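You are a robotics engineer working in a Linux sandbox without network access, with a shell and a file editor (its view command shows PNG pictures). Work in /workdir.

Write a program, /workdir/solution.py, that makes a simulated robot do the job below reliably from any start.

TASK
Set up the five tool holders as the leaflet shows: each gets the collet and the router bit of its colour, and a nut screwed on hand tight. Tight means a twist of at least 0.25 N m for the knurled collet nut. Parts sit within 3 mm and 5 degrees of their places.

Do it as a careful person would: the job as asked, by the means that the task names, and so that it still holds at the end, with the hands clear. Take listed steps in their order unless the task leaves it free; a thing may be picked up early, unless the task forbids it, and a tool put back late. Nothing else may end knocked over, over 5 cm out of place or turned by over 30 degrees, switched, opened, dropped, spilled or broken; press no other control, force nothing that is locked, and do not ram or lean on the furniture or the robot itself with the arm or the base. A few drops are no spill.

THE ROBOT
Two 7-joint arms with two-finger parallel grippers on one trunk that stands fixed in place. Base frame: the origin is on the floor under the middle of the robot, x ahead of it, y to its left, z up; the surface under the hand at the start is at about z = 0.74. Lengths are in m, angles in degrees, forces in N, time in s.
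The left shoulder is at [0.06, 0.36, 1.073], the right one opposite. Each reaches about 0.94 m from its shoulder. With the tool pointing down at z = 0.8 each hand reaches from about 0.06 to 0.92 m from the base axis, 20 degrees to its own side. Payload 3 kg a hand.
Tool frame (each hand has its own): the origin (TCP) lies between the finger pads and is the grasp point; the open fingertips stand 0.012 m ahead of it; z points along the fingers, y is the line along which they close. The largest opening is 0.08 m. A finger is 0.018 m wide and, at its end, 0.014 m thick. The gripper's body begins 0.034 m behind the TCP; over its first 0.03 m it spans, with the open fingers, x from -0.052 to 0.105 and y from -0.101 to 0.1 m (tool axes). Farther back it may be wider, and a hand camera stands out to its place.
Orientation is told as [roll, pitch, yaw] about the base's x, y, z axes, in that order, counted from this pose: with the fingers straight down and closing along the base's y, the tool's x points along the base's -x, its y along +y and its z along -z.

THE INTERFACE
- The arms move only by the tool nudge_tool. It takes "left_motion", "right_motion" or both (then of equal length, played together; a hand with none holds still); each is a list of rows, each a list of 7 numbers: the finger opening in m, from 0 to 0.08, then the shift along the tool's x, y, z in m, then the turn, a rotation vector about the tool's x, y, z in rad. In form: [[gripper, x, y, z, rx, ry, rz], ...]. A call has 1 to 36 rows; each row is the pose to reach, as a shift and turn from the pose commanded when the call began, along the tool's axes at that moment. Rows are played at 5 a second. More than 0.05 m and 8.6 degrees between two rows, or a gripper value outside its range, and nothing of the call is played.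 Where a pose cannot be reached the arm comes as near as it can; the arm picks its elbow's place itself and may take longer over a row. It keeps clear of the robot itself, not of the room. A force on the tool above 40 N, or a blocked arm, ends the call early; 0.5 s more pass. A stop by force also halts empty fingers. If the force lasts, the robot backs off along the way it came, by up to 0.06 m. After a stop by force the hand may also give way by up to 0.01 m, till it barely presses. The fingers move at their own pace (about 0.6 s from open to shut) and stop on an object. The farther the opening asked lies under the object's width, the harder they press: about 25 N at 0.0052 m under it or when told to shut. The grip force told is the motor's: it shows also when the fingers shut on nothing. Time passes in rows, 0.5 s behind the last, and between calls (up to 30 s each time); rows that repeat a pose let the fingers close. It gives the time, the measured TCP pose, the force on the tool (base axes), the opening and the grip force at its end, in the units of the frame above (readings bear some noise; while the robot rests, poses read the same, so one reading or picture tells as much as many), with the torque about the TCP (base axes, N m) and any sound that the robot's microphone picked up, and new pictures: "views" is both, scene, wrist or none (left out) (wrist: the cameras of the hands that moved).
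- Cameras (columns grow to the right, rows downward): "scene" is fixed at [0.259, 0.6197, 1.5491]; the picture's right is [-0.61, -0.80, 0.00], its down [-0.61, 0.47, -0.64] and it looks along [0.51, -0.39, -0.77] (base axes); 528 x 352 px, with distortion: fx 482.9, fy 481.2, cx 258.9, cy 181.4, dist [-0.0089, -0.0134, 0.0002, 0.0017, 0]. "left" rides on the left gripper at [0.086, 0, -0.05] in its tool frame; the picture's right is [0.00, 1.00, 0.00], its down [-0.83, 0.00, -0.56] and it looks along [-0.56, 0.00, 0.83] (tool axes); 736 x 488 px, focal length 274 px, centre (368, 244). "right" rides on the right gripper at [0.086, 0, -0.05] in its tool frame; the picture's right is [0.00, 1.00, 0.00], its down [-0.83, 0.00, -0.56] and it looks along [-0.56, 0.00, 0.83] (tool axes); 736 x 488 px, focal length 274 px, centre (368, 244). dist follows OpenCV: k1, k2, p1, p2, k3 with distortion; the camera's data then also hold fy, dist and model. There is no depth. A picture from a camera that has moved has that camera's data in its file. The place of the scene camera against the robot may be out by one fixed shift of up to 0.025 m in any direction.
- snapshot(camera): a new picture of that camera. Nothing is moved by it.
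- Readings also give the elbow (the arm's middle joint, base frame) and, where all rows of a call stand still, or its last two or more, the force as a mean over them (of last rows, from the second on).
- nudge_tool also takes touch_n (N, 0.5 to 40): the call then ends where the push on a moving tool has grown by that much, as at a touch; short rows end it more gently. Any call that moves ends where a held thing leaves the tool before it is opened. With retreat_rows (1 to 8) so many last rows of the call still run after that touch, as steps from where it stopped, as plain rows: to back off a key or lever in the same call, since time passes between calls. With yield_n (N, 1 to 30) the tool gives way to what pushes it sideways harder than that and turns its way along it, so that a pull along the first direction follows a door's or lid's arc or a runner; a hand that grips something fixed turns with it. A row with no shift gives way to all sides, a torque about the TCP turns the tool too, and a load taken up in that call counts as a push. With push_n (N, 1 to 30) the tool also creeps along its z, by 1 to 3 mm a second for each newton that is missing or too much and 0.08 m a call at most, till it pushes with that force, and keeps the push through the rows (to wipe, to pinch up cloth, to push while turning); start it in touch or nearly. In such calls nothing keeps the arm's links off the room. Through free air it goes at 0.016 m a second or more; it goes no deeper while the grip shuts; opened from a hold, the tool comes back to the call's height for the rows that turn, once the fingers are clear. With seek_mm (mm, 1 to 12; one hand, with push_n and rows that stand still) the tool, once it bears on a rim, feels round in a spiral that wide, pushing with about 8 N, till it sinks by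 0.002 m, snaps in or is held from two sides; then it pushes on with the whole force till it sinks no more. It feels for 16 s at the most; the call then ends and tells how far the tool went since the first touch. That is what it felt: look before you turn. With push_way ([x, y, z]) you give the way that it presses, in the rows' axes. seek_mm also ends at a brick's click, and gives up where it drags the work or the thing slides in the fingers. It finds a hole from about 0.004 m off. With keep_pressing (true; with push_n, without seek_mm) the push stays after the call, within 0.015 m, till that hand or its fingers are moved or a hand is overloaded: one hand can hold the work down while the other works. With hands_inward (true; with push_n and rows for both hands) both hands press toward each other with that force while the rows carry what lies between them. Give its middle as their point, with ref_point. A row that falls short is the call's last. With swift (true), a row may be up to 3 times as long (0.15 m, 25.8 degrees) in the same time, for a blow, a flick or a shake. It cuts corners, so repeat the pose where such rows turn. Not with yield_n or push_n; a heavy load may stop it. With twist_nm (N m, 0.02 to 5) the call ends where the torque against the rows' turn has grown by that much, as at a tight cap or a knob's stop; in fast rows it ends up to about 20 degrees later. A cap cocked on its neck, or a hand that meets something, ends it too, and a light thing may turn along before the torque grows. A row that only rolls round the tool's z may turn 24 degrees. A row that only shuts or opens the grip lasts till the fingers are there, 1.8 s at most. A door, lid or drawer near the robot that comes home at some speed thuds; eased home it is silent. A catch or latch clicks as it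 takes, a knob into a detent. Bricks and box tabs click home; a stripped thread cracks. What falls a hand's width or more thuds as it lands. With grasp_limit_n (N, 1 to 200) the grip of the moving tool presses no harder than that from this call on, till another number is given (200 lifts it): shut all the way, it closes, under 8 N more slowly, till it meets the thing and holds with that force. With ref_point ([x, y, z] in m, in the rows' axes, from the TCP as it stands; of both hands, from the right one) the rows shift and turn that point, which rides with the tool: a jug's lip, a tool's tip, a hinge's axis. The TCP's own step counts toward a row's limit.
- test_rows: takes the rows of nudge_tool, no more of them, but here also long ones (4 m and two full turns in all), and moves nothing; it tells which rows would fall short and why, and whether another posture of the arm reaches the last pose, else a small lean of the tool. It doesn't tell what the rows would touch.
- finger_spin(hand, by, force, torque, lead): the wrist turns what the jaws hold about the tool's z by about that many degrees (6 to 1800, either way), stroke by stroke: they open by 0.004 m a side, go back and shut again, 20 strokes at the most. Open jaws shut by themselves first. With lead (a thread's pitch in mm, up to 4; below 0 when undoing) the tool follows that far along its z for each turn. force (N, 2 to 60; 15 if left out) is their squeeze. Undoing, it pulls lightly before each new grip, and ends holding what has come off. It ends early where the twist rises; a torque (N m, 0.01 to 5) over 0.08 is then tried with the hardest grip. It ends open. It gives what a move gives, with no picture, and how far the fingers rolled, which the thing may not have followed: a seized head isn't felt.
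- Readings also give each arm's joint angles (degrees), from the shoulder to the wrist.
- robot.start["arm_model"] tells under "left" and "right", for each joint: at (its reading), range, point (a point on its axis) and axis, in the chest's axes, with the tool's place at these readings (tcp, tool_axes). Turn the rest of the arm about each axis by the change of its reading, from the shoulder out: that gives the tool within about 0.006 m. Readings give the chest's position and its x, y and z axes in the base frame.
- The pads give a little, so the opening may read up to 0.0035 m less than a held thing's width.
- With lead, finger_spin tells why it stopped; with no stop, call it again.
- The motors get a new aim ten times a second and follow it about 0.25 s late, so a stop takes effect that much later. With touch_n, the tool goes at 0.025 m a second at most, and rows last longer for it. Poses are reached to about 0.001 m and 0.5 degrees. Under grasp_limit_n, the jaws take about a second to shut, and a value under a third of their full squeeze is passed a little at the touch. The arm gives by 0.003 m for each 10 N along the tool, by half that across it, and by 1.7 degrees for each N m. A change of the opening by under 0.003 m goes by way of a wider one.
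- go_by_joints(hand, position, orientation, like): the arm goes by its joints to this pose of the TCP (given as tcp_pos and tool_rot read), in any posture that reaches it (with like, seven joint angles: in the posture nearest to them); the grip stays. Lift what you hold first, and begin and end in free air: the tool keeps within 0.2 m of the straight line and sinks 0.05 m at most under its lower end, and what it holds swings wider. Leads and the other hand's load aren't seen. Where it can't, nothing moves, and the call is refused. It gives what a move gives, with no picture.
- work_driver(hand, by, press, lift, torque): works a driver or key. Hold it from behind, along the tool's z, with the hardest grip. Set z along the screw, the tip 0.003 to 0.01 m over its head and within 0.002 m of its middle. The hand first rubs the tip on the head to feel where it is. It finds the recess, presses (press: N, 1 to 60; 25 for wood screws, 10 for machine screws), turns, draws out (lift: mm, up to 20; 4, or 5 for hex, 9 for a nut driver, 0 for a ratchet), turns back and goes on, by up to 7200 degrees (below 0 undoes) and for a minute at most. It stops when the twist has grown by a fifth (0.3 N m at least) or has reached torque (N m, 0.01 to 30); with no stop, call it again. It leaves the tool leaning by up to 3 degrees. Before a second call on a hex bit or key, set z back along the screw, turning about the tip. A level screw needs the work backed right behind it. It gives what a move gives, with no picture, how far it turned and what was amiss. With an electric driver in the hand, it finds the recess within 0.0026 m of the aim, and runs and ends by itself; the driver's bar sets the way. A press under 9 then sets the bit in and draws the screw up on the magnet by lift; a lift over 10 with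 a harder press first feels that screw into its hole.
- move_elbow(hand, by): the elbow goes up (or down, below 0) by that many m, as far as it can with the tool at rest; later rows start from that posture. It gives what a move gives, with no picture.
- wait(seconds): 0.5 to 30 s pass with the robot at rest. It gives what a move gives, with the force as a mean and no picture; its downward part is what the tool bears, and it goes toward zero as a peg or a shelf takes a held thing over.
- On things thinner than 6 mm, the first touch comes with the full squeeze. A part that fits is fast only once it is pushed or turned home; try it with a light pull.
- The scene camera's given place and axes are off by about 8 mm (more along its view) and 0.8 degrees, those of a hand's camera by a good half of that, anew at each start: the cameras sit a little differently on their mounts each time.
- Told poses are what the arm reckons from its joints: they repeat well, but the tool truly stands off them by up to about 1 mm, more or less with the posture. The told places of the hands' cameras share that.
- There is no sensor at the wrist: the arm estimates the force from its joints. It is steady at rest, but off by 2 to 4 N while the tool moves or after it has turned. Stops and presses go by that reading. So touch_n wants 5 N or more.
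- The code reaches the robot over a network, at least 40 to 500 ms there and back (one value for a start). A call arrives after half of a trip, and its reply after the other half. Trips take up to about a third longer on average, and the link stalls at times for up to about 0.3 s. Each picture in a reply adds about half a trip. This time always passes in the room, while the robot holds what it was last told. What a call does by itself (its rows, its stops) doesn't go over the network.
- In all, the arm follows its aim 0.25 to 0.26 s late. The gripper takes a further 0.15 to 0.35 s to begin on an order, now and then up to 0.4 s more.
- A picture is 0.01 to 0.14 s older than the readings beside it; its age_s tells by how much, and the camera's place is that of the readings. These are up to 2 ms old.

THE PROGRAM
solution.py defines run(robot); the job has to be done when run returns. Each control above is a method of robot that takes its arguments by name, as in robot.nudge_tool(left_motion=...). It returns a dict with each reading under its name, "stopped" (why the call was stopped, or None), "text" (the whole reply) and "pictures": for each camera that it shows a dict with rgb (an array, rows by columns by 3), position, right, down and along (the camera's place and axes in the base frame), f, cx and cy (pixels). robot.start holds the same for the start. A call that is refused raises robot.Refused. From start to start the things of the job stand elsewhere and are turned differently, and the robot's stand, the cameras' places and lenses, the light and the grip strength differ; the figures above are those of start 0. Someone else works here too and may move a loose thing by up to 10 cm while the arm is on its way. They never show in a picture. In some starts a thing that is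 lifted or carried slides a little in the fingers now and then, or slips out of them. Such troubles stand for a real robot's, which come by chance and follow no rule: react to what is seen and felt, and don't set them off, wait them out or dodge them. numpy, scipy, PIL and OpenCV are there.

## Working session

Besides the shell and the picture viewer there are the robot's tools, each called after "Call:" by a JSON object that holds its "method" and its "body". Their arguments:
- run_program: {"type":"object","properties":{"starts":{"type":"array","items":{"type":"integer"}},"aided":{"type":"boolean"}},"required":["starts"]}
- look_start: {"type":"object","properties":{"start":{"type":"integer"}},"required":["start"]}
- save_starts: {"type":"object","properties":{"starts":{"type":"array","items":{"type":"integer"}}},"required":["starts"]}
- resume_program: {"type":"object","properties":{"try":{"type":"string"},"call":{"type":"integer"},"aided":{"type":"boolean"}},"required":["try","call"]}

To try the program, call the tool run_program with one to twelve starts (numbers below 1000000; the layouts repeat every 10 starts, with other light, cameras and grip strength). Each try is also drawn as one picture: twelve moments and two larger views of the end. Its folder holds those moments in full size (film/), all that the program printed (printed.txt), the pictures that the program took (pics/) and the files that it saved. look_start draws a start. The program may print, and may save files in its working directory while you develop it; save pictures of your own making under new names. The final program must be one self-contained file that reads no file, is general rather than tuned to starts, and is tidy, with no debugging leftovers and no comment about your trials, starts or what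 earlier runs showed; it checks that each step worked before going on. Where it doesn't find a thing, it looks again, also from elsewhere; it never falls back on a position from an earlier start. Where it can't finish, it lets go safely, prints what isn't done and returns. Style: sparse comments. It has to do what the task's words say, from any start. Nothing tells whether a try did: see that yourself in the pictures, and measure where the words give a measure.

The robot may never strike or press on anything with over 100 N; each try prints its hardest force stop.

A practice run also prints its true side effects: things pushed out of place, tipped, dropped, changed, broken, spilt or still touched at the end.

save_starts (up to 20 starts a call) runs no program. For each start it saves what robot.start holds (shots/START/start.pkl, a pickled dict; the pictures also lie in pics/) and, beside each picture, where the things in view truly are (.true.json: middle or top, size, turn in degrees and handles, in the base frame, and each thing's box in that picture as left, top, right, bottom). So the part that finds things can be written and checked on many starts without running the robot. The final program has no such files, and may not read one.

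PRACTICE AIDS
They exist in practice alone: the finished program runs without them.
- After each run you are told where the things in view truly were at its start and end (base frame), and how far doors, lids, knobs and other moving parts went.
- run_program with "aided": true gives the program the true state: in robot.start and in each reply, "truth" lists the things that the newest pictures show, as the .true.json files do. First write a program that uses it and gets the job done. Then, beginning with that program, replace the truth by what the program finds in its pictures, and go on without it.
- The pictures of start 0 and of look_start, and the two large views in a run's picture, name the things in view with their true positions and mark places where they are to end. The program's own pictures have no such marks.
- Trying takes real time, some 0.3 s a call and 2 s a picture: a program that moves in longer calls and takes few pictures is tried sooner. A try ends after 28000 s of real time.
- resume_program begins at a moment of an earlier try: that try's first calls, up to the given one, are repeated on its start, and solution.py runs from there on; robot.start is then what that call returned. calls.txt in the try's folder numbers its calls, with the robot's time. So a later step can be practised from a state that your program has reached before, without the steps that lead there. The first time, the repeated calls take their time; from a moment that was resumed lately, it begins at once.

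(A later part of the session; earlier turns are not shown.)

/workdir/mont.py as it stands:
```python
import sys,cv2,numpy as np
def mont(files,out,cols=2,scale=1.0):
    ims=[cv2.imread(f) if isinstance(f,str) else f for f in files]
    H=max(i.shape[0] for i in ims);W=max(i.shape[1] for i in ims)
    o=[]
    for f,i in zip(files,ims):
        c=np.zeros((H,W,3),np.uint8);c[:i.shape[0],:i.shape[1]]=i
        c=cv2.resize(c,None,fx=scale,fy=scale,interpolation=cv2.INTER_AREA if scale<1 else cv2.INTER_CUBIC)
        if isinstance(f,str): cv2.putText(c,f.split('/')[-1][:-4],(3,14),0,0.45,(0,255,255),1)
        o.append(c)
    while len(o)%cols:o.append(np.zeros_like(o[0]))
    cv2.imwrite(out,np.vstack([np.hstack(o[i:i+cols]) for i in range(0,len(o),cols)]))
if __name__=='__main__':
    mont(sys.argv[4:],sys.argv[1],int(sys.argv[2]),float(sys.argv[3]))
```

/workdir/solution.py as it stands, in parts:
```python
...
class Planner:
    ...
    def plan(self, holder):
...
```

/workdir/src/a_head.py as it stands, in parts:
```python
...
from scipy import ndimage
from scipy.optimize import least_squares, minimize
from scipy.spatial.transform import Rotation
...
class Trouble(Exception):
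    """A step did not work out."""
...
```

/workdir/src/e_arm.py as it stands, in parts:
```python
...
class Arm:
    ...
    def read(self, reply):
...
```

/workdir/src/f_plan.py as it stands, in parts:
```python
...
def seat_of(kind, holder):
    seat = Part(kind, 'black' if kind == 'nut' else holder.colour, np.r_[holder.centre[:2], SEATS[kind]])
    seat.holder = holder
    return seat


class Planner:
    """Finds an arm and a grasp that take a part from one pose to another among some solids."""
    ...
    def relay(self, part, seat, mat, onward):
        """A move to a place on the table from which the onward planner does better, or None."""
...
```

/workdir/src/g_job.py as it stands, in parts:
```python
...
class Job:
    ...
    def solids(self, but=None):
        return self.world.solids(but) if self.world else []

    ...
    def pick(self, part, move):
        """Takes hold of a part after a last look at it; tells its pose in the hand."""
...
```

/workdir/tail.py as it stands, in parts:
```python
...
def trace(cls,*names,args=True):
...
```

```bash
cd /workdir; cat src/g_job.py tail.py build.sh t20.py dev.py
```

```text
# The job

# x, y towards the arm's own side, yaw, outward lean
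SURVEY = [(.60, .55, 0, 0), (.62, .30, 0, -15), (.60, .05, 0, 0), (.70, .10, 60, 0), (.72, .45, 85, 0),
          (.70, .15, -80, 0), (.75, .58, -90, 0), (.82, .55, -165, 20), (.82, .30, -180, 20), (.80, .08, -180, 20)]
ENTERED = {'collet': 0.016, 'bit': 0.024, 'nut': 0.01}


class Job:
    def __init__(self, robot):
        self.arms, self.world = [Arm(robot, 'left'), Arm(robot, 'right')], None

    def solids(self, but=None):
        return self.world.solids(but) if self.world else []

    def sweep(self, arm, round_):
        """Views from above the whole table; each round looks from other places."""
        dx, dy, _ = 0.04 * (round_ > 0) * CIRCLE[7 * round_ % 24]
        views = []
        arm.grip = OPEN
        for x, y, yaw, lean in SURVEY:
            pose = Pose(np.array([x + dx / 2, y * arm.side + dy, TABLE + 0.26]),
                        hand_frame(yaw * arm.side, -np.radians(lean) * Y))
            arm.move(arm.lifted(pose, hand_cloud(OPEN)[0], self.solids()))
            views.append(arm.look())
        arm.park(self.solids())
        return views

    def first_survey(self):
        self.arms[1].move(self.arms[1].home)
        views = {arm: [] for arm in self.arms}
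        for round_ in range(3):
            for arm in self.arms:
                views[arm] += self.sweep(arm, round_)
                arm.mount, arm.white, _ = calibrate(views[arm])
                for view in views[arm]:
                    view.place(arm.mount)
                    view.white = arm.white
            with suppress(Trouble):
                self.world = World(sum(views.values(), []))
                return
        raise Trouble('the holders were not found')

    def survey(self, round_):
        views = [view for arm in self.arms for view in self.sweep(arm, round_)]
        self.world.update(views, Votes(views))

    def examine(self, part):
        """Close views from all round tell how a fallen part lies."""
        point, views = part.at(part.head), []
        arm = min(self.arms, key=lambda a: np.linalg.norm(a.shoulder - point))
        arm.grip = OPEN
        for twist in (80, 0, -90, -175):
            R = hand_frame(arm.bearing(point) + twist * arm.side)
            arm.travel(Pose(point + 0.09 * UP - 0.02 * R[:, 0], R), self.solids())
            views.append(arm.look())
        arm.park(self.solids())
        found, _, quality = fit_part(part, point, views, self.solids(part))
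        if quality < 0.42:
            self.world.parts.remove(part)
            raise Trouble(f'the {part} is not where it was seen')
        part.centre, part.axis = found.centre, found.axis

    def pick(self, part, move):
        """Takes hold of a part after a last look at it; tells its pose in the hand."""
        arm, before = move.arm, part.at(part.head)
        arm.grip = OPEN
        arm.travel(shifted(move.pick, -0.06 * move.pick.R[:, 2]), self.solids())
        if not self.world.shows(part, [arm.look()]):
            self.world.parts.remove(part)
            raise Trouble(f'the {part} is not where it was seen')
        pose = shifted(move.pick, part.at(part.head) - before)
        arm.grip = move.grasp.opening
        arm.travel(pose, self.solids())
        if arm.feel(pose):
            if arm.pose.p[2] > pose.p[2] + 0.004:
                raise Trouble(f'the hand met something on its way to the {part}')
            arm.move(shifted(arm.pose, 0.001 * UP))
        in_hand = part.posed((part.centre - arm.pose.p) @ arm.pose.R * [1, 0, 1], part.axis @ move.pick.R)
        arm.set_grip(0)
        if not 0.3 * move.grasp.opening < arm.width < move.grasp.opening - 0.005:
            raise Trouble(f'the {part} was missed')
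        arm.held_width = arm.width
        return in_hand

    def carry(self, part, move, in_hand):
        """Brings a part above its goal, beside the rack rather than along its top; tells the hand's final pose."""
        arm, goal, solids = move.arm, move.goal, self.solids(part)
        planned = (part.centre - move.pick.p) @ move.pick.R
        pose = Pose(goal.centre - move.place.R @ in_hand.centre, move.place.R)
        rings = in_hand.points()
        load = np.vstack([rings[:-24] + w * (rings[24:] - rings[:-24]) for w in np.linspace(0, 1, 6)])
        rack, vias = self.world.rack[0], []
        start, end = (np.array([arm.pose.p, pose.p]) - rack.centre) @ rack.R
        lane = 0.09 if start[0] > 0.03 else -0.09
        if goal.holder:
            entry = np.clip(start[1], -rack.half[1] - 0.02, rack.half[1] + 0.02)
            vias = [rack.centre + rack.R @ (lane, y, 0) for y in (entry, end[1])][int(abs(start[0]) > 0.09):]
        collet = self.world.fitted('collet', goal.holder) if goal.holder else None
        if collet:
            rise = 0.06 if part.kind == 'bit' else 0.085
            arm.travel(shifted(pose, pose.R[:, 2] * rise / pose.R[2, 2]), solids, load, vias)
            vias, seen = [], copy(collet)
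            held = part.posed(arm.pose.p + arm.pose.R @ in_hand.centre, arm.pose.R @ in_hand.axis)
            part.centre, part.axis = held.centre, held.axis
            if self.world.shows(collet, [arm.look()], within=0.004):
                pose = shifted(pose, (collet.centre - goal.centre) * [1, 1, 0])
        arm.travel(pose, solids, load, vias)
        return pose

    def put(self, part, move, pose):
        arm, goal = move.arm, move.goal
        gap = max(0, move.place.p[2] - pose.p[2]) - 0.003
        arm.feel(shifted(pose, gap * UP))
        if goal.holder and arm.pose.p[2] - pose.p[2] > ENTERED[part.kind]:
            arm.stay(2, push_n=10, seek_mm=8, push_way=(-arm.pose.R[2]).tolist())
            if arm.pose.p[2] - pose.p[2] > ENTERED[part.kind]:
                raise Trouble(f'the {part} did not go in')
        arm.set_grip(move.grasp.opening)
        part.centre, part.axis, part.holder = goal.centre, goal.axis, goal.holder
        arm.travel(shifted(pose, -0.07 * pose.R[:, 2]), self.solids())
        arm.set_grip(OPEN)
        if not self.world.shows(part, [arm.look()]):
            self.world.parts.remove(part)
            raise Trouble(f'the {part} did not stay where it was put')

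    def transfer(self, part, holder):
        if part.tilt() > 1 or abs(part.resting(0).centre - part.centre).max() > 0.005:
            self.examine(part)
        move = Planner(self.arms, self.world, part).plan(holder)
        in_hand = self.pick(part, move)
        self.put(part, move, self.carry(part, move, in_hand))
        move.arm.park(self.solids())

    def recover(self, round_):
        for arm in self.arms:
            arm.set_grip(min(OPEN, max(arm.grip, arm.width + 0.01)))
            arm.park(self.solids())
        self.survey(round_)

    def fit(self, kind, holder):
        for attempt in range(6):
            if self.world.fitted(kind, holder):
                return
            loose = [p for p in self.world.parts
                     if p.kind == kind and not p.holder and p.colour in ('black', holder.colour)]
            try:
                if not loose:
                    raise Trouble(f'no {kind} was found for the {holder}')
                self.transfer(min(loose, key=lambda p: p.centre[1]), holder)
            except Trouble:
                self.recover(attempt)

    def run(self):
        self.first_survey()
        for kind in ('collet', 'bit'):
            for holder in self.world.holders:
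                self.fit(kind, holder)


def run(robot):
    Job(robot).run()


# ---- practice-only tracing ----
import pickle, time, functools, traceback
np.set_printoptions(precision=4, suppress=True, linewidth=200)
LOG=open('log.txt','w'); T0=time.time(); VIEWS=[]; STATE={'n':0,'clock':0,'truth':[]}
def note(*a): print(*a,file=LOG,flush=True)
def extra(r): return [l[:220] for l in r['text'].split('\n') if not l.startswith(('left_','right_','chest','clock','left joints','right joints','picture','views'))]
def brief(a):
    if isinstance(a,Part): return f'<{a} {a.centre} t{a.tilt():.0f} h{np.degrees(np.arctan2(a.axis[1],a.axis[0])):.0f}>'
    if isinstance(a,Pose): return f'{a.p}{Rotation.from_matrix(a.R@hand_frame()).as_euler("xyz",True).round()}'
    if isinstance(a,Move): return f'Move({a.cost:.1f} {a.arm.name} g{brief(a.grasp.pose)} o{a.grasp.opening} pick{brief(a.pick)} place{brief(a.place)} {brief(a.goal)})'
    if isinstance(a,Arm): return a.name
    if isinstance(a,(list,tuple)): return '['+', '.join(brief(x) for x in a[:4])+']'
    if isinstance(a,(View,Votes)): return 'v'
    if isinstance(a,float): return f'{a:.4g}'
    return str(a)[:80]
def trace(cls,*names,args=True):
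    for name in names:
        if not hasattr(cls,name): continue
        def make(f,name=name):
            def g(self,*a,**k):
                t=time.time()
                note(f'> {name}',*(map(brief,a) if args else ()),f'[call {STATE["n"]} clock {STATE["clock"]} real {t-T0:.0f}]')
                try: r=f(self,*a,**k)
                except Trouble as e: note(f'! {name} TROUBLE {e}'); raise
                if r is not None: note(f'< {name}',brief(r),f'{time.time()-t:.0f}s')
                return r
            return g
        setattr(cls,name,make(getattr(cls,name)))
def true_near(part):
    c=[t for t in STATE['truth'] if t['name'].endswith(part.kind)]
    if not c: return ''
    t=min(c,key=lambda t:np.linalg.norm(t['centre']-part.centre)); return f"err {((part.centre-t['centre'])*1e3).round(1)} t{t['tilt']} y{t['yaw']}"
_shows=World.shows
def shows(self,part,views,*a,**k):
    b=part.centre.copy(); r=_shows(self,part,views,*a,**k)
    if len(views)<5 or not r: note('  shows',r,brief(part),'moved',((part.centre-b)*1e3).round(1),'q',STATE.get('q'),true_near(part),'view',len(VIEWS)-1)
    return r
World.shows=shows
_q=Fit.quality
def quality(self,p): STATE['q']=q=round(float(_q(self,p)),2); return q
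Fit.quality=quality
_update=World.update
def update(self,*a):
    old=list(self.parts); _update(self,*a)
    note('  found',*[brief(p) for p in self.parts if p not in old and (old or p.tilt()>1)],'missing',[(c,self.missing(c)) for c in (*HUES,'black') if self.missing(c)])
World.update=update
_look=Arm.look
def look(self):
    v=_look(self); VIEWS.append(dict(v.picture,p=v.pose.p,R=v.pose.R,w=v.opening,hand=self.name,truth=STATE['truth'],call=STATE['n'])); return v
Arm.look=look
trace(Job,'survey','examine','transfer','recover','screw','tighten','dislodge','inspect','put_back'); trace(Job,'pick','carry','put',args=False); trace(Planner,'plan',args=False)
class Spy:
    def __init__(s,robot): s.robot=robot; s.start=robot.start; s.Refused=robot.Refused
    def __getattr__(s,name):
        def f(**k):
            k=HOOK(s.robot,name,k)
            try: r=getattr(s.robot,name)(**k)
            except s.Refused as e: note('   REFUSED',name,str(e)[:200]); raise
            STATE['n']+=1; STATE['clock']=r.get('clock',STATE['clock'])
            if r.get('pictures'): STATE['truth']=r.get('truth') or []
            h=k.get('hand') or ('left' if 'left_motion' in k else 'right'); o={a:b for a,b in k.items() if a in('touch_n','seek_mm','twist_nm','push_n')}
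            if name=='test_rows':
                if 'short' in r['text'] or STATE.setdefault('tr',STATE['n'])==STATE['n']: note('    test',h[0],r['text'][-260:].replace('\n',' | '))
            elif h+'_tcp_pos' in r: note('   ' if o or r['stopped'] else '    .',STATE['n'],h[0],o or '',r[h+'_tcp_pos'],r[h+'_tool_rot'],'w',r[h+'_width'],'F',r[h+'_force'],*(['T',r[h+'_wrist_torque']] if o else ['q',np.round(r[h+'_joint angles']).astype(int)]),*([] if 'views' in k else extra(r)))
            return r
        return f
def HOOK(robot,name,k): return k
def save(job):
    pickle.dump(dict(views=VIEWS,cal={a.name:(a.mount,a.white) for a in job.arms},world=job.world and {k:[dict(vars(x),cls=type(x).__name__,holder=getattr(getattr(x,'holder',None),'colour',None)) for x in v] if isinstance(v,list) and k in('holders','rack','others','parts') else vars(v) if k=='mat' else v for k,v in vars(job.world).items()}),open('state.pkl','wb'))
def restore(job,path):
    d=pickle.load(open(path,'rb'))
    for a in job.arms: a.mount,a.white=d['cal'][a.name]
    w=job.world=World.__new__(World)
    def mk(x):
        c={'Part':Part}.get(x.pop('cls','Box'),Box); o=c.__new__(c); vars(o).update(x); return o
    for k,v in d['world'].items(): setattr(w,k,[mk(x) for x in v] if k in('holders','rack','others','parts') else mk(v) if k=='mat' else v)
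    for p in w.parts: p.holder=next((h for h in w.holders if h.colour==p.holder),None)
    return d
def main(job): job.run()
def run(robot):
    job=Job(Spy(robot))
    try: main(job)
    except Exception: note(traceback.format_exc()); raise
    finally: note('END real',round(time.time()-T0),'clock',STATE['clock'],'calls',STATE['n']); save(job)
#!/bin/sh
# usage: build.sh [extra files appended after the tracing tail]; build.sh final
cd /workdir
if [ "$1" = final ]; then cat src/[a-z]_*.py > solution.py; else cat src/[a-z]_*.py tail.py "$@" > solution.py; fi
python -m py_compile solution.py && wc -l solution.py
from dev import *
from scipy.optimize import linear_sum_assignment
F=Fake(); arms=[Arm(F,'left'),Arm(F,'right')]
for s in sys.argv[1:]:
    W=pickle.load(open(f'w/w{s}.pkl','rb')); print('==',s); t=time.time()
    for h in W.holders: h.holder=h
    nuts=[p for p in W.parts if p.kind=='nut']
    def later(but=None): return [x for x in W.solids(but) if x.kind not in('collet','bit')]+[seat_of(k,h) for k in('collet','bit') for h in W.holders]
    P=Planner(arms,later(),2.5)
    C=np.array([[getattr(P.cheapest_move(n,seat_of('nut',h)),'cost',9) for h in W.holders] for n in nuts]); I,J=linear_sum_assignment(C)
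    print(C[I,J].round(1),round(time.time()-t))
    for i,j in zip(I,J):
        if C[i,j]==9:
            t=time.time(); p=nuts[i]; m=Planner(arms,W.solids(p)).relay(p,seat_of('nut',W.holders[j]),W.mat,Planner(arms,later(p),2.5))
            print('early',brief(p),m and brief(m),round(time.time()-t))
            if m: p.centre,p.axis=m.goal.centre,m.goal.axis
    for kind in ('collet','bit','nut'):
        for j,h in enumerate(W.holders):
            loose=[p for p in W.parts if p.kind==kind and not p.holder and p.colour in ('black',h.colour)]
            if not loose: continue
            p=loose[0] if kind!='nut' or j not in J else nuts[I[list(J).index(j)]]
            for i in range(4):
                t=time.time(); P=Planner(arms,W.solids(p)); seat=seat_of(kind,h)
                m=P.move(p,seat) or P.relay(p,seat,W.mat,P)
                if not m: print(brief(p),'FAIL',round(time.time()-t,1)); W.parts.remove(p); break
                if m.cost>2 or i or not m.goal.holder: print(brief(p),brief(m),round(time.time()-t,1))
                p.centre,p.axis,p.holder=m.goal.centre,m.goal.axis,m.goal.holder
                if p.holder: break
import glob,pickle,time,sys
for f in sorted(glob.glob('/workdir/src/[a-z]_*.py')): exec(compile(open(f).read(),f,'exec'))
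from mont import mont
np.set_printoptions(precision=4, suppress=True, linewidth=160)
def load(path):
    out=[]; D=pickle.load(open(path,'rb'))
    M=np.array([[0,-.8272,-.562],[1,0,0],[0,-.562,.8272]])
    off={h:np.median([v['position']-v['p']-v['R']@CAMERA for v in D if v['hand']==h],0) for h in ('left','right')}
    for v in D:
        R=np.column_stack([v[k] for k in ('right','down','along')])@M.T
        w=View(v,Pose(v['position']-off[v['hand']]-R@CAMERA,R),v['w']); w.hand,w.tag,w.truth=v['hand'],v['tag'],v['truth']; out.append(w)
    return out
def loadcal(s):
    V=load(f'runs/016_start{s}/log.pkl'); C=pickle.load(open('cal.pkl','rb'))
    for v in V: v.place(C[s,v.hand,'s1'][0]); v.white=C[s,v.hand,'s1'][1]
    return V
STARTS=(20,21,22,23,25,28,29)
DEBUG=print
FREE=3
def overlay(v,solids):
    im=cv2.resize(v.rgb[...,::-1],None,fx=2,fy=2,interpolation=cv2.INTER_CUBIC)
    P=lambda p:np.clip((v.project(p)+.5)*2-.5,-5000,5000).round().astype(np.int32)
    for s in solids:
        if isinstance(s,Box):
            c=s.surface(); c[:,2]=np.maximum(c[:,2],TABLE); u=P(c)
            for i in range(8):
                for b in (1,2,4):
                    if not i&b and ((c[[i,i|b]]-v.origin)@v.axes[:,2]>.02).all(): cv2.line(im,u[i],u[i|b],(255,255,0),1)
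        else:
            pts=s.points();e=np.cumsum([0]+[24*len(r) for _,r in s.sections])
            if ((pts-v.origin)@v.axes[:,2]>.02).all():
                for a,b in zip(e,e[1:]): cv2.polylines(im,[cv2.convexHull(P(pts[a:b]))],True,(255,0,255),1)
                cv2.polylines(im,[P(pts[-24:])],True,(255,255,255),1)
    return im
def truths(V):
    T={}
    for v in V:
        for t in v.truth: T[t['name'],tuple(t['centre'])]=t
    return list(T.values())
def show(part,point,views,solids,N=190):
    ims=[]
    for v in views:
        P=Patch(v,point,part,solids,.0006); n=2*P.half+1
        u,w=np.meshgrid(*[np.arange(n)-P.half]*2); px=v.project(P.origin+np.dstack([u/P.f,w/P.f,np.ones_like(u)])@P.axes.T)
        im=cv2.resize(np.uint8(np.clip(v.colours(px)*100,0,255))[...,::-1],(N,N),interpolation=cv2.INTER_CUBIC)
        own=cv2.resize(np.uint8(np.dstack([P.own*255,P.own*255,P.own*255+~P.open*80])),(N,N))
        for m in P.draw(part,part.points()):
            cs,_=cv2.findContours(cv2.resize(m,(N,N)),cv2.RETR_LIST,cv2.CHAIN_APPROX_NONE); cv2.drawContours(own,cs,-1,(255,0,255),1)
        ims+=[im,own]
    return ims
def compare(parts,T,verbose=True,tol=.003):
    T=[t for t in T if t['name'].endswith(('collet','nut','bit'))]; got=[];E={}
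    for b in parts:
        c=[t for t in T if t['name'].endswith(b.kind)]
        if not c: continue
        t=min(c,key=lambda t:np.linalg.norm(t['centre']-b.centre)); e=(b.centre-t['centre'])
        if np.linalg.norm(e)<.06: got.append(t)
        if np.linalg.norm(e)<tol and abs(b.tilt()-t['tilt'])<4: E.setdefault(b.kind,[]).append(e*1e3)
        else: print('  off',b,b.centre.round(3),round(b.tilt()),'true',t['centre'],t['tilt'],(e*1e3).round(1))
    for t in T:
        if t not in got and t['centre'][2]>.7 and verbose: print('  missed',t['name'],t['centre'],t['tilt'])
    if verbose: print('  ',{k:(len(e),abs(np.array(e)[:,:2]).max().round(1).item()) for k,e in E.items()})
def blocks(W,V):
    for t in truths(V):
        if 'block' in t['name']:
            b=min(W.others,key=lambda b:np.linalg.norm(b.centre-t['centre']))
            print('    ',t['name'][:6],((b.centre-t['centre'])[:2]*1e3).round(),(b.half*[2e3,2e3,1e3]).round(),((np.degrees(np.arctan2(b.R[1,0],b.R[0,0]))-t['yaw']+45)%90-45).round(1),end='')
    print()
class Fake:
    start=pickle.load(open('/workdir/shots/3/start.pkl','rb')); Refused=KeyError; n=0
    def test_rows(s,**k): s.n+=1; return {'text':''}
def brief(a):
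    if isinstance(a,Part): return f'<{a} {a.centre.round(3)} t{a.tilt():.0f} h{np.degrees(np.arctan2(a.axis[1],a.axis[0])):.0f}>'
    if isinstance(a,Move):
        f=lambda p:f'(t{angle(p.R[:,2],-UP):.0f} y{a.arm.split(p)[6]:.0f})'
        g=a.grasp.pose
        return f'{a.cost:.1f} {a.arm.name[0]} g{(g.p*1e3)[::2]} b{np.degrees(np.arctan2(-g.R[0,2],-g.R[2,2])):.0f} o{a.grasp.opening} {f(a.pick)} {f(a.place)} '+('' if a.goal.holder else brief(a.goal))
```

View /workdir/start0/pics/000_scene.png

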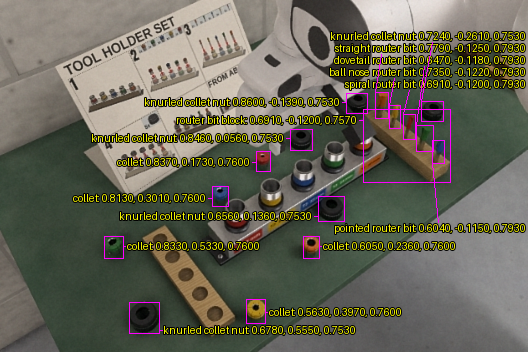

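View /workdir/start0/pics/000_left.png

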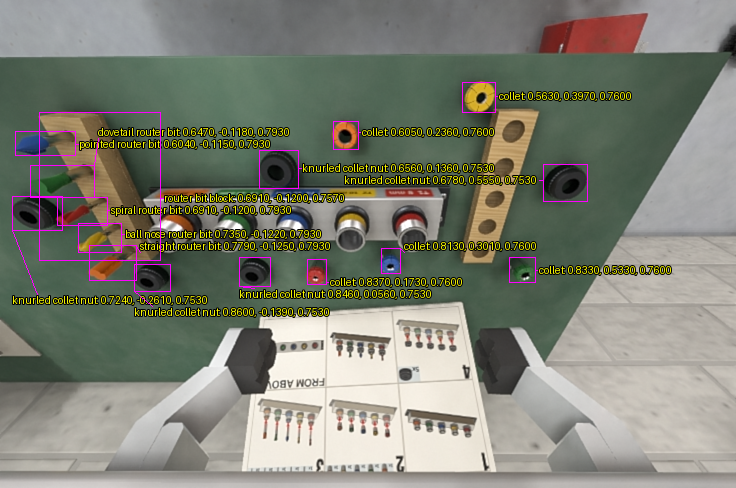

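```bash
cd /workdir; ls; ls runs; ls exp* 2>/dev/null
```

```text
__pycache__
base.py
build.sh
cal.pkl
cal0.py
cal004.pkl
cal016.pkl
dev.py
exp_arm.py
geo.py
mont.py
pics
runs
scene.pkl
shots
solution.py
src
start0
t1.py
t10.py
t11.py
t12.py
t13.py
t14.py
t15.py
t16.py
t17.py
t18.py
t19.py
t2.py
t20.py
t21.py
t3.py
t4.py
t5.py
t6.py
t7.py
t8.py
t9.py
tab.py
tail.py
v
w
x1.py
002_start1
003_start0
004_start0
004_start1
004_start6
004_start7
005_start0
006_start0
007_start0
008_start0
009_start0
010_start0
011_start0
012_start1
012_start12
012_start2
012_start3
012_start4
012_start5
012_start6
012_start7
012_start8
012_start9
013_start7
014_start0
015_start0
016_start20
016_start21
016_start22
016_start23
016_start24
016_start25
016_start26
016_start27
016_start28
016_start29
017_start8
exp_arm.py
```

```bash
cd /workdir; sed -i 's/^from scipy.optimize import least_squares, minimize/from scipy.optimize import least_squares, linear_sum_assignment, minimize/' src/a_head.py
python - <<'E'
import re
s=open('src/g_job.py').read()
s=s.replace("""        move = Planner(self.arms, self.world, part).plan(holder)
""","""        planner, seat = Planner(self.arms, self.solids(part)), seat_of(part.kind, holder)
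        move = planner.move(part, seat) or planner.relay(part, seat, self.world.mat, planner)
        if not move:
            raise Trouble(f'the {part} cannot be grasped')
""")
s=s.replace("        planned = (part.centre - move.pick.p) @ move.pick.R\n","")
s=s.replace("            vias, seen = [], copy(collet)\n","            vias = []\n")
open('src/g_job.py','w').write(s)
s=open('tail.py').read()
s=s.replace("trace(Planner,'plan',args=False)","trace(Planner,'move','relay',args=False)")
s=s.replace("    return d\ndef main","    for h in w.holders: h.holder=h\n    return d\ndef main")
open('tail.py','w').write(s)
E
./build.sh
```

```text
1235 solution.py
```

Call:
{"method": "run_program", "body": {"starts": [0], "aided": true}}

```text
start 0: the program ran to its end; ended at 1288 s after 582 calls; force stops 0; side effects: none; picture: runs/018_start0/film.png
truly, at the start (base frame, m): collet middle [0.837, 0.173, 0.76], turned 154.0 degrees; spiral router bit middle [0.691, -0.12, 0.793], turned 177.0 degrees; collet middle [0.563, 0.397, 0.76], turned -98.0 degrees; ball nose router bit middle [0.735, -0.122, 0.793], turned -133.0 degrees; collet middle [0.813, 0.301, 0.76], turned 144.0 degrees; pointed router bit middle [0.604, -0.115, 0.793], turned -83.0 degrees; collet middle [0.833, 0.533, 0.76], turned 162.0 degrees; dovetail router bit middle [0.647, -0.118, 0.793], turned -33.0 degrees; collet middle [0.605, 0.236, 0.76], turned -162.0 degrees; straight router bit middle [0.779, -0.125, 0.793], turned 17.0 degrees; knurled collet nut middle [0.678, 0.555, 0.753], turned -57.0 degrees; knurled collet nut middle [0.846, 0.056, 0.753], turned -2.0 degrees; knurled collet nut middle [0.724, -0.261, 0.753], turned 109.0 degrees; knurled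 collet nut middle [0.656, 0.136, 0.753], turned -163.0 degrees; knurled collet nut middle [0.86, -0.139, 0.753], turned -81.0 degrees; router bit block middle [0.691, -0.12, 0.757], turned -93.0 degrees
truly, at the end (base frame, m): collet middle [0.72, 0.324, 0.832], turned -51.0 degrees; spiral router bit middle [0.72, 0.324, 0.857], turned -143.0 degrees; collet middle [0.72, 0.242, 0.832], turned -115.0 degrees; ball nose router bit middle [0.72, 0.242, 0.857], turned -109.0 degrees; collet middle [0.813, 0.301, 0.76], turned 144.0 degrees; pointed router bit middle [0.718, 0.16, 0.857], turned -59.0 degrees; collet middle [0.719, 0.078, 0.832], turned 121.0 degrees; dovetail router bit middle [0.719, 0.078, 0.857], turned -17.0 degrees; collet middle [0.72, -0.004, 0.832], turned -178.0 degrees; straight router bit middle [0.72, -0.004, 0.857], turned 27.0 degrees; knurled collet nut middle [0.678, 0.555, 0.753], turned -57.0 degrees; knurled collet nut middle [0.846, 0.056, 0.753], turned -2.0 degrees; knurled collet nut middle [0.724, -0.261, 0.753], turned 109.0 degrees; knurled collet nut middle [0.656, 0.136, 0.753], turned -163.0 degrees; knurled collet nut middle [0.86, -0.139, 0.753], turned -81.0 degrees; short purlin middle [0.66, -0.51, 0.75], turned 0.0 degrees
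```

```bash
cd /workdir; grep -v '^    \.' runs/018_start0/log.txt | cut -c1-260 | head -120
```

```text
  found missing []
> transfer <orange collet [0.6056 0.2364 0.76  ] t0 h0> <orange holder [ 0.7207 -0.004   0.811 ] t0 h0> [call 48 clock 101.1 real 140]
> move [call 48 clock 101.1 real 140]
    test l every row is in reach
< move Move(0.1 left g[0.    0.    0.016][0. 0. 0.] o0.051 pick[0.6056 0.2364 0.776 ][  0.   0. -15.] place[ 0.7207 -0.004   0.849 ][  0.   0. -30.] <orange collet [ 0.7207 -0.004   0.832 ] t0 h0>) 22s
> pick [call 50 clock 101.1 real 162]
  shows True <orange collet [0.6062 0.2359 0.76  ] t0 h0> moved [ 0.6 -0.5  0. ] q 0.72 err [ 1.2 -0.1  0. ] t0 y-162.0 view 20
    55 l {'touch_n': 7} [0.607, 0.2364, 0.7758] [0.1, 0.1, -14.7] w 0.0509 F [-2.4, 0.0, 1.2] T [-0.01, -0.33, -0.01]
< pick <orange collet [ 0.0006 -0.      0.0158] t180 h0> 15s
> carry [call 56 clock 144.2 real 176]
< carry [ 0.7212 -0.0043  0.8478][  0.   0. -30.] 12s
> put [call 58 clock 151.7 real 188]
    59 l {'touch_n': 7} [0.7218, -0.0046, 0.8526] [0.0, -0.6, -30.2] w 0.0306 F [-0.9, -0.8, 0.1] T [0.21, -0.17, 0.02] stopped in row 11 (left hand): the force on the tool changed by as much as was asked; the commanded pose now lies on the row's line, as far 
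  shows True <orange collet [ 0.7202 -0.004   0.832 ] t0 h0> moved [-0.6 -0.   0. ] q 0.71 err [ 0.2 -0.   0. ] t0 y-178.0 view 21
> transfer <green collet [0.8343 0.5332 0.76  ] t0 h0> <green holder [0.7208 0.078  0.811 ] t0 h0> [call 66 clock 172.0 real 211]
> move [call 66 clock 172.0 real 211]
< move Move(0.3 left g[0.    0.    0.016][ 0. -5.  0.] o0.051 pick[0.8343 0.5332 0.776 ][ 0. -5. 15.] place[0.7208 0.078  0.849 ][ -0.  -5. -25.] <green collet [0.7208 0.078  0.832 ] t0 h0>) 1s
> pick [call 68 clock 172.0 real 212]
  shows True <green collet [0.8344 0.5333 0.76  ] t0 h0> moved [0.1 0.1 0. ] q 0.72 err [1.4 0.3 0. ] t0 y162.0 view 22
    73 l {'touch_n': 7} [0.8341, 0.5335, 0.775] [0.0, -4.9, 14.7] w 0.0507 F [-0.6, 0.4, 0.5] T [0.09, -0.02, 0.2]
< pick <green collet [ 0.001 -0.     0.015] t175 h180> 13s
> carry [call 74 clock 185.6 real 226]
< carry [0.7206 0.0781 0.847 ][ -0.  -5. -25.] 18s
> put [call 76 clock 195.8 real 244]
    77 l {'touch_n': 7} [0.7207, 0.0778, 0.853] [0.0, -4.9, -24.8] w 0.0308 F [2.2, -0.7, -0.5] T [-0.08, 0.12, 0.05] stopped in row 11 (left hand): the force on the tool changed by as much as was asked; the commanded pose now lies on the row's line, as far al
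  shows True <green collet [0.7214 0.0775 0.832 ] t0 h0> moved [ 0.6 -0.5  0. ] q 0.68 err [ 1.4 -0.5  0. ] t0 y122.0 view 23
> transfer <blue collet [0.8137 0.3014 0.76  ] t0 h0> <blue holder [0.7209 0.16   0.811 ] t0 h0> [call 84 clock 214.8 real 266]
> move [call 84 clock 214.8 real 266]
< move Move(0.6 left g[0.    0.    0.016][0. 0. 0.] o0.051 pick[0.8137 0.3014 0.776 ][   0.    0. -145.] place[0.7209 0.16   0.849 ][  0.   0. -15.] <blue collet [0.7209 0.16   0.832 ] t0 h0>) 1s
> pick [call 86 clock 214.8 real 267]
  shows False <blue collet [0.8137 0.3014 0.76  ] t0 h0> moved [0. 0. 0.] q 0.32 err [0.7 0.4 0. ] t0 y144.0 view 24
! pick TROUBLE the blue collet is not where it was seen
! transfer TROUBLE the blue collet is not where it was seen
> recover 0 [call 89 clock 223.9 real 276]
> survey 0 [call 96 clock 237.1 real 287]
  found <blue collet [0.8135 0.3014 0.76  ] t0 h0> missing []
> transfer <blue collet [0.8135 0.3014 0.76  ] t0 h0> <blue holder [0.7209 0.16   0.811 ] t0 h0> [call 144 clock 334.8 real 401]
> move [call 144 clock 334.8 real 401]
< move Move(0.6 left g[0.    0.    0.016][0. 0. 0.] o0.051 pick[0.8135 0.3014 0.776 ][   0.    0. -145.] place[0.7209 0.16   0.849 ][  0.   0. -15.] <blue collet [0.7209 0.16   0.832 ] t0 h0>) 7s
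> pick [call 146 clock 334.8 real 408]
  shows False <blue collet [0.8135 0.3014 0.76  ] t0 h0> moved [0. 0. 0.] q 0.32 err [0.5 0.4 0. ] t0 y144.0 view 45
! pick TROUBLE the blue collet is not where it was seen
! transfer TROUBLE the blue collet is not where it was seen
> recover 1 [call 149 clock 351.1 real 417]
> survey 1 [call 156 clock 364.2 real 430]
  found <blue collet [0.814  0.3016 0.76  ] t0 h0> missing []
> transfer <blue collet [0.814  0.3016 0.76  ] t0 h0> <blue holder [0.7209 0.16   0.811 ] t0 h0> [call 204 clock 463.9 real 542]
> move [call 204 clock 463.9 real 542]
< move Move(0.6 left g[0.    0.    0.016][0. 0. 0.] o0.051 pick[0.814  0.3016 0.776 ][   0.    0. -145.] place[0.7209 0.16   0.849 ][  0.   0. -15.] <blue collet [0.7209 0.16   0.832 ] t0 h0>) 6s
> pick [call 206 clock 463.9 real 548]
  shows False <blue collet [0.814  0.3016 0.76  ] t0 h0> moved [0. 0. 0.] q 0.32 err [1.  0.6 0. ] t0 y144.0 view 66
! pick TROUBLE the blue collet is not where it was seen
! transfer TROUBLE the blue collet is not where it was seen
> recover 2 [call 209 clock 479.9 real 557]
> survey 2 [call 216 clock 493.4 real 569]
  found <blue collet [0.8137 0.3015 0.76  ] t0 h0> missing []
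> transfer <blue collet [0.8137 0.3015 0.76  ] t0 h0> <blue holder [0.7209 0.16   0.811 ] t0 h0> [call 264 clock 588.2 real 676]
> move [call 264 clock 588.2 real 676]
< move Move(0.6 left g[0.    0.    0.016][0. 0. 0.] o0.051 pick[0.8137 0.3015 0.776 ][   0.    0. -145.] place[0.7209 0.16   0.849 ][  0.   0. -15.] <blue collet [0.7209 0.16   0.832 ] t0 h0>) 7s
> pick [call 266 clock 588.2 real 684]
  shows False <blue collet [0.8137 0.3015 0.76  ] t0 h0> moved [0. 0. 0.] q 0.32 err [0.7 0.5 0. ] t0 y144.0 view 87
! pick TROUBLE the blue collet is not where it was seen
! transfer TROUBLE the blue collet is not where it was seen
> recover 3 [call 269 clock 605.2 real 692]
> survey 3 [call 276 clock 618.4 real 702]
  found <blue collet [0.8134 0.3015 0.76  ] t0 h0> missing []
> transfer <blue collet [0.8134 0.3015 0.76  ] t0 h0> <blue holder [0.7209 0.16   0.811 ] t0 h0> [call 324 clock 714.7 real 795]
> move [call 324 clock 714.7 real 795]
< move Move(0.6 left g[0.    0.    0.016][0. 0. 0.] o0.051 pick[0.8134 0.3015 0.776 ][   0.    0. -145.] place[0.7209 0.16   0.849 ][  0.   0. -15.] <blue collet [0.7209 0.16   0.832 ] t0 h0>) 6s
> pick [call 326 clock 714.7 real 801]
  shows False <blue collet [0.8134 0.3015 0.76  ] t0 h0> moved [0. 0. 0.] q 0.32 err [0.4 0.5 0. ] t0 y144.0 view 108
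! pick TROUBLE the blue collet is not where it was seen
! transfer TROUBLE the blue collet is not where it was seen
> recover 4 [call 329 clock 731.3 real 806]
> survey 4 [call 336 clock 744.5 real 812]
  found <blue collet [0.8139 0.3017 0.76  ] t0 h0> missing []
> transfer <blue collet [0.8139 0.3017 0.76  ] t0 h0> <blue holder [0.7209 0.16   0.811 ] t0 h0> [call 384 clock 842.8 real 871]
> move [call 384 clock 842.8 real 871]
< move Move(0.6 left g[0.    0.    0.016][0. 0. 0.] o0.051 pick[0.8139 0.3017 0.776 ][   0.    0. -145.] place[0.7209 0.16   0.849 ][  0.   0. -15.] <blue collet [0.7209 0.16   0.832 ] t0 h0>) 3s
> pick [call 386 clock 842.8 real 874]
  shows False <blue collet [0.8139 0.3017 0.76  ] t0 h0> moved [0. 0. 0.] q 0.32 err [0.9 0.7 0. ] t0 y144.0 view 129
! pick TROUBLE the blue collet is not where it was seen
! transfer TROUBLE the blue collet is not where it was seen
> recover 5 [call 389 clock 859.4 real 879]
> survey 5 [call 396 clock 872.7 real 885]
  found <blue collet [0.8143 0.3012 0.76  ] t0 h0> missing []
> transfer <yellow collet [0.5636 0.3969 0.76  ] t0 h0> <yellow holder [0.721 0.242 0.811] t0 h0> [call 444 clock 965.2 real 958]
> move [call 444 clock 965.2 real 958]
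< move Move(0.1 left g[0.    0.    0.016][0. 0. 0.] o0.051 pick[0.5636 0.3969 0.776 ][0. 0. 5.] place[0.721 0.242 0.849][  0.   0. -10.] <yellow collet [0.721 0.242 0.832] t0 h0>) 4s
> pick [call 446 clock 965.2 real 961]
  shows True <yellow collet [0.5639 0.3972 0.76  ] t0 h0> moved [0.3 0.2 0. ] q 0.86 err [0.9 0.2 0. ] t0 y-98.0 view 150
    451 l {'touch_n': 7} [0.5636, 0.3974, 0.7766] [-0.3, 0.2, 5.2] w 0.0507 F [0.0, 0.4, -1.8] T [-0.03, -0.04, 0.06]
< pick <yellow collet [-0.0003 -0.      0.0166] t180 h0> 8s
> carry [call 452 clock 985.5 real 970]
< carry [0.7207 0.2421 0.8486][  0.   0. -10.] 6s
> put [call 454 clock 991.9 real 976]
    455 l {'touch_n': 7} [0.7214, 0.2421, 0.8527] [0.0, -0.1, -10.2] w 0.0298 F [0.0, 2.5, -1.0] T [-0.31, -0.04, 0.12] stopped in row 11 (left hand): the force on the tool changed by as much as was asked; the commanded pose now lies on the row's line, as far 
  shows True <yellow collet [0.7208 0.2418 0.832 ] t0 h0> moved [-0.2 -0.2  0. ] q 0.85 err [ 0.8 -0.2  0. ] t0 y-115.0 view 151
> transfer <red collet [0.8387 0.1734 0.76  ] t0 h0> <red holder [0.7211 0.324  0.811 ] t0 h0> [call 462 clock 1009.0 real 984]
> move [call 462 clock 1009.0 real 984]
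< move Move(0.9 left g[0.    0.    0.016][ 0. 10.  0.] o0.051 pick[0.8387 0.1734 0.776 ][  -0.   10. -165.] place[0.7211 0.324  0.849 ][ 0. 10. -5.] <red collet [0.7211 0.324  0.832 ] t0 h0>) 1s
> pick [call 464 clock 1009.0 real 985]
  shows True <red collet [0.8375 0.1733 0.76  ] t0 h0> moved [-1.2 -0.1  0. ] q 0.65 err [0.5 0.3 0. ] t0 y154.0 view 152
    469 l {'touch_n': 7} [0.8378, 0.1736, 0.7765] [0.1, 10.2, -164.8] w 0.0507 F [0.6, 1.2, 0.2] T [-0.17, 0.07, 0.01]
< pick <red collet [-0.0033  0.      0.0162] t170 h0> 7s
> carry [call 470 clock 1024.9 real 992]
< carry [0.7207 0.324  0.8485][ 0. 10. -5.] 8s
> put [call 472 clock 1033.9 real 1000]
    473 l {'touch_n': 7} [0.7212, 0.3238, 0.8537] [-0.1, 9.9, -5.0] w 0.0298 F [-0.2, -0.6, -0.1] T [-0.02, 0.03, 0.01] stopped in row 12 (left hand): the force on the tool changed by as much as was asked; the commanded pose now lies on the row's line, as far 
  shows True <red collet [0.721  0.3237 0.832 ] t0 h0> moved [-0.1 -0.3  0. ] q 0.86 err [ 1.  -0.3  0. ] t0 y-50.0 view 153
> transfer <orange bit [ 0.7797 -0.1248  0.793 ] t0 h0> <orange holder [ 0.7207 -0.004   0.811 ] t0 h0> [call 480 clock 1050.8 real 1009]
> move [call 480 clock 1050.8 real 1009]
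< move Move(0.1 right g[0.    0.    0.024][0. 0. 0.] o0.04 pick[ 0.7797 -0.1248  0.817 ][ 0.  0. 20.] place[ 0.7207 -0.004   0.882 ][ 0.  0. 30.] <orange bit [ 0.7207 -0.004   0.857 ] t0 h0>) 1s
> pick [call 482 clock 1050.8 real 1010]
  shows True <orange bit [ 0.7795 -0.1244  0.793 ] t0 h0> moved [-0.1  0.4  0. ] q 0.91 err [0.5 0.6 0. ] t0 y17.0 view 154
    487 r {'touch_n': 7} [0.7797, -0.1252, 0.8164] [0.0, -0.2, 20.1] w 0.0401 F [1.3, 0.4, 0.4] T [-0.01, 0.16, 0.01]
< pick <orange bit [-0.      0.      0.0234] t180 h0> 7s
> carry [call 488 clock 1066.3 real 1017]
  shows True <orange collet [ 0.72   -0.0039  0.832 ] t0 h0> moved [-0.2  0.1  0. ] q 0.7 err [-0.   0.1  0. ] t0 y-178.0 view 155
< carry [ 0.72   -0.0039  0.8804][ 0.  0. 30.] 6s
```

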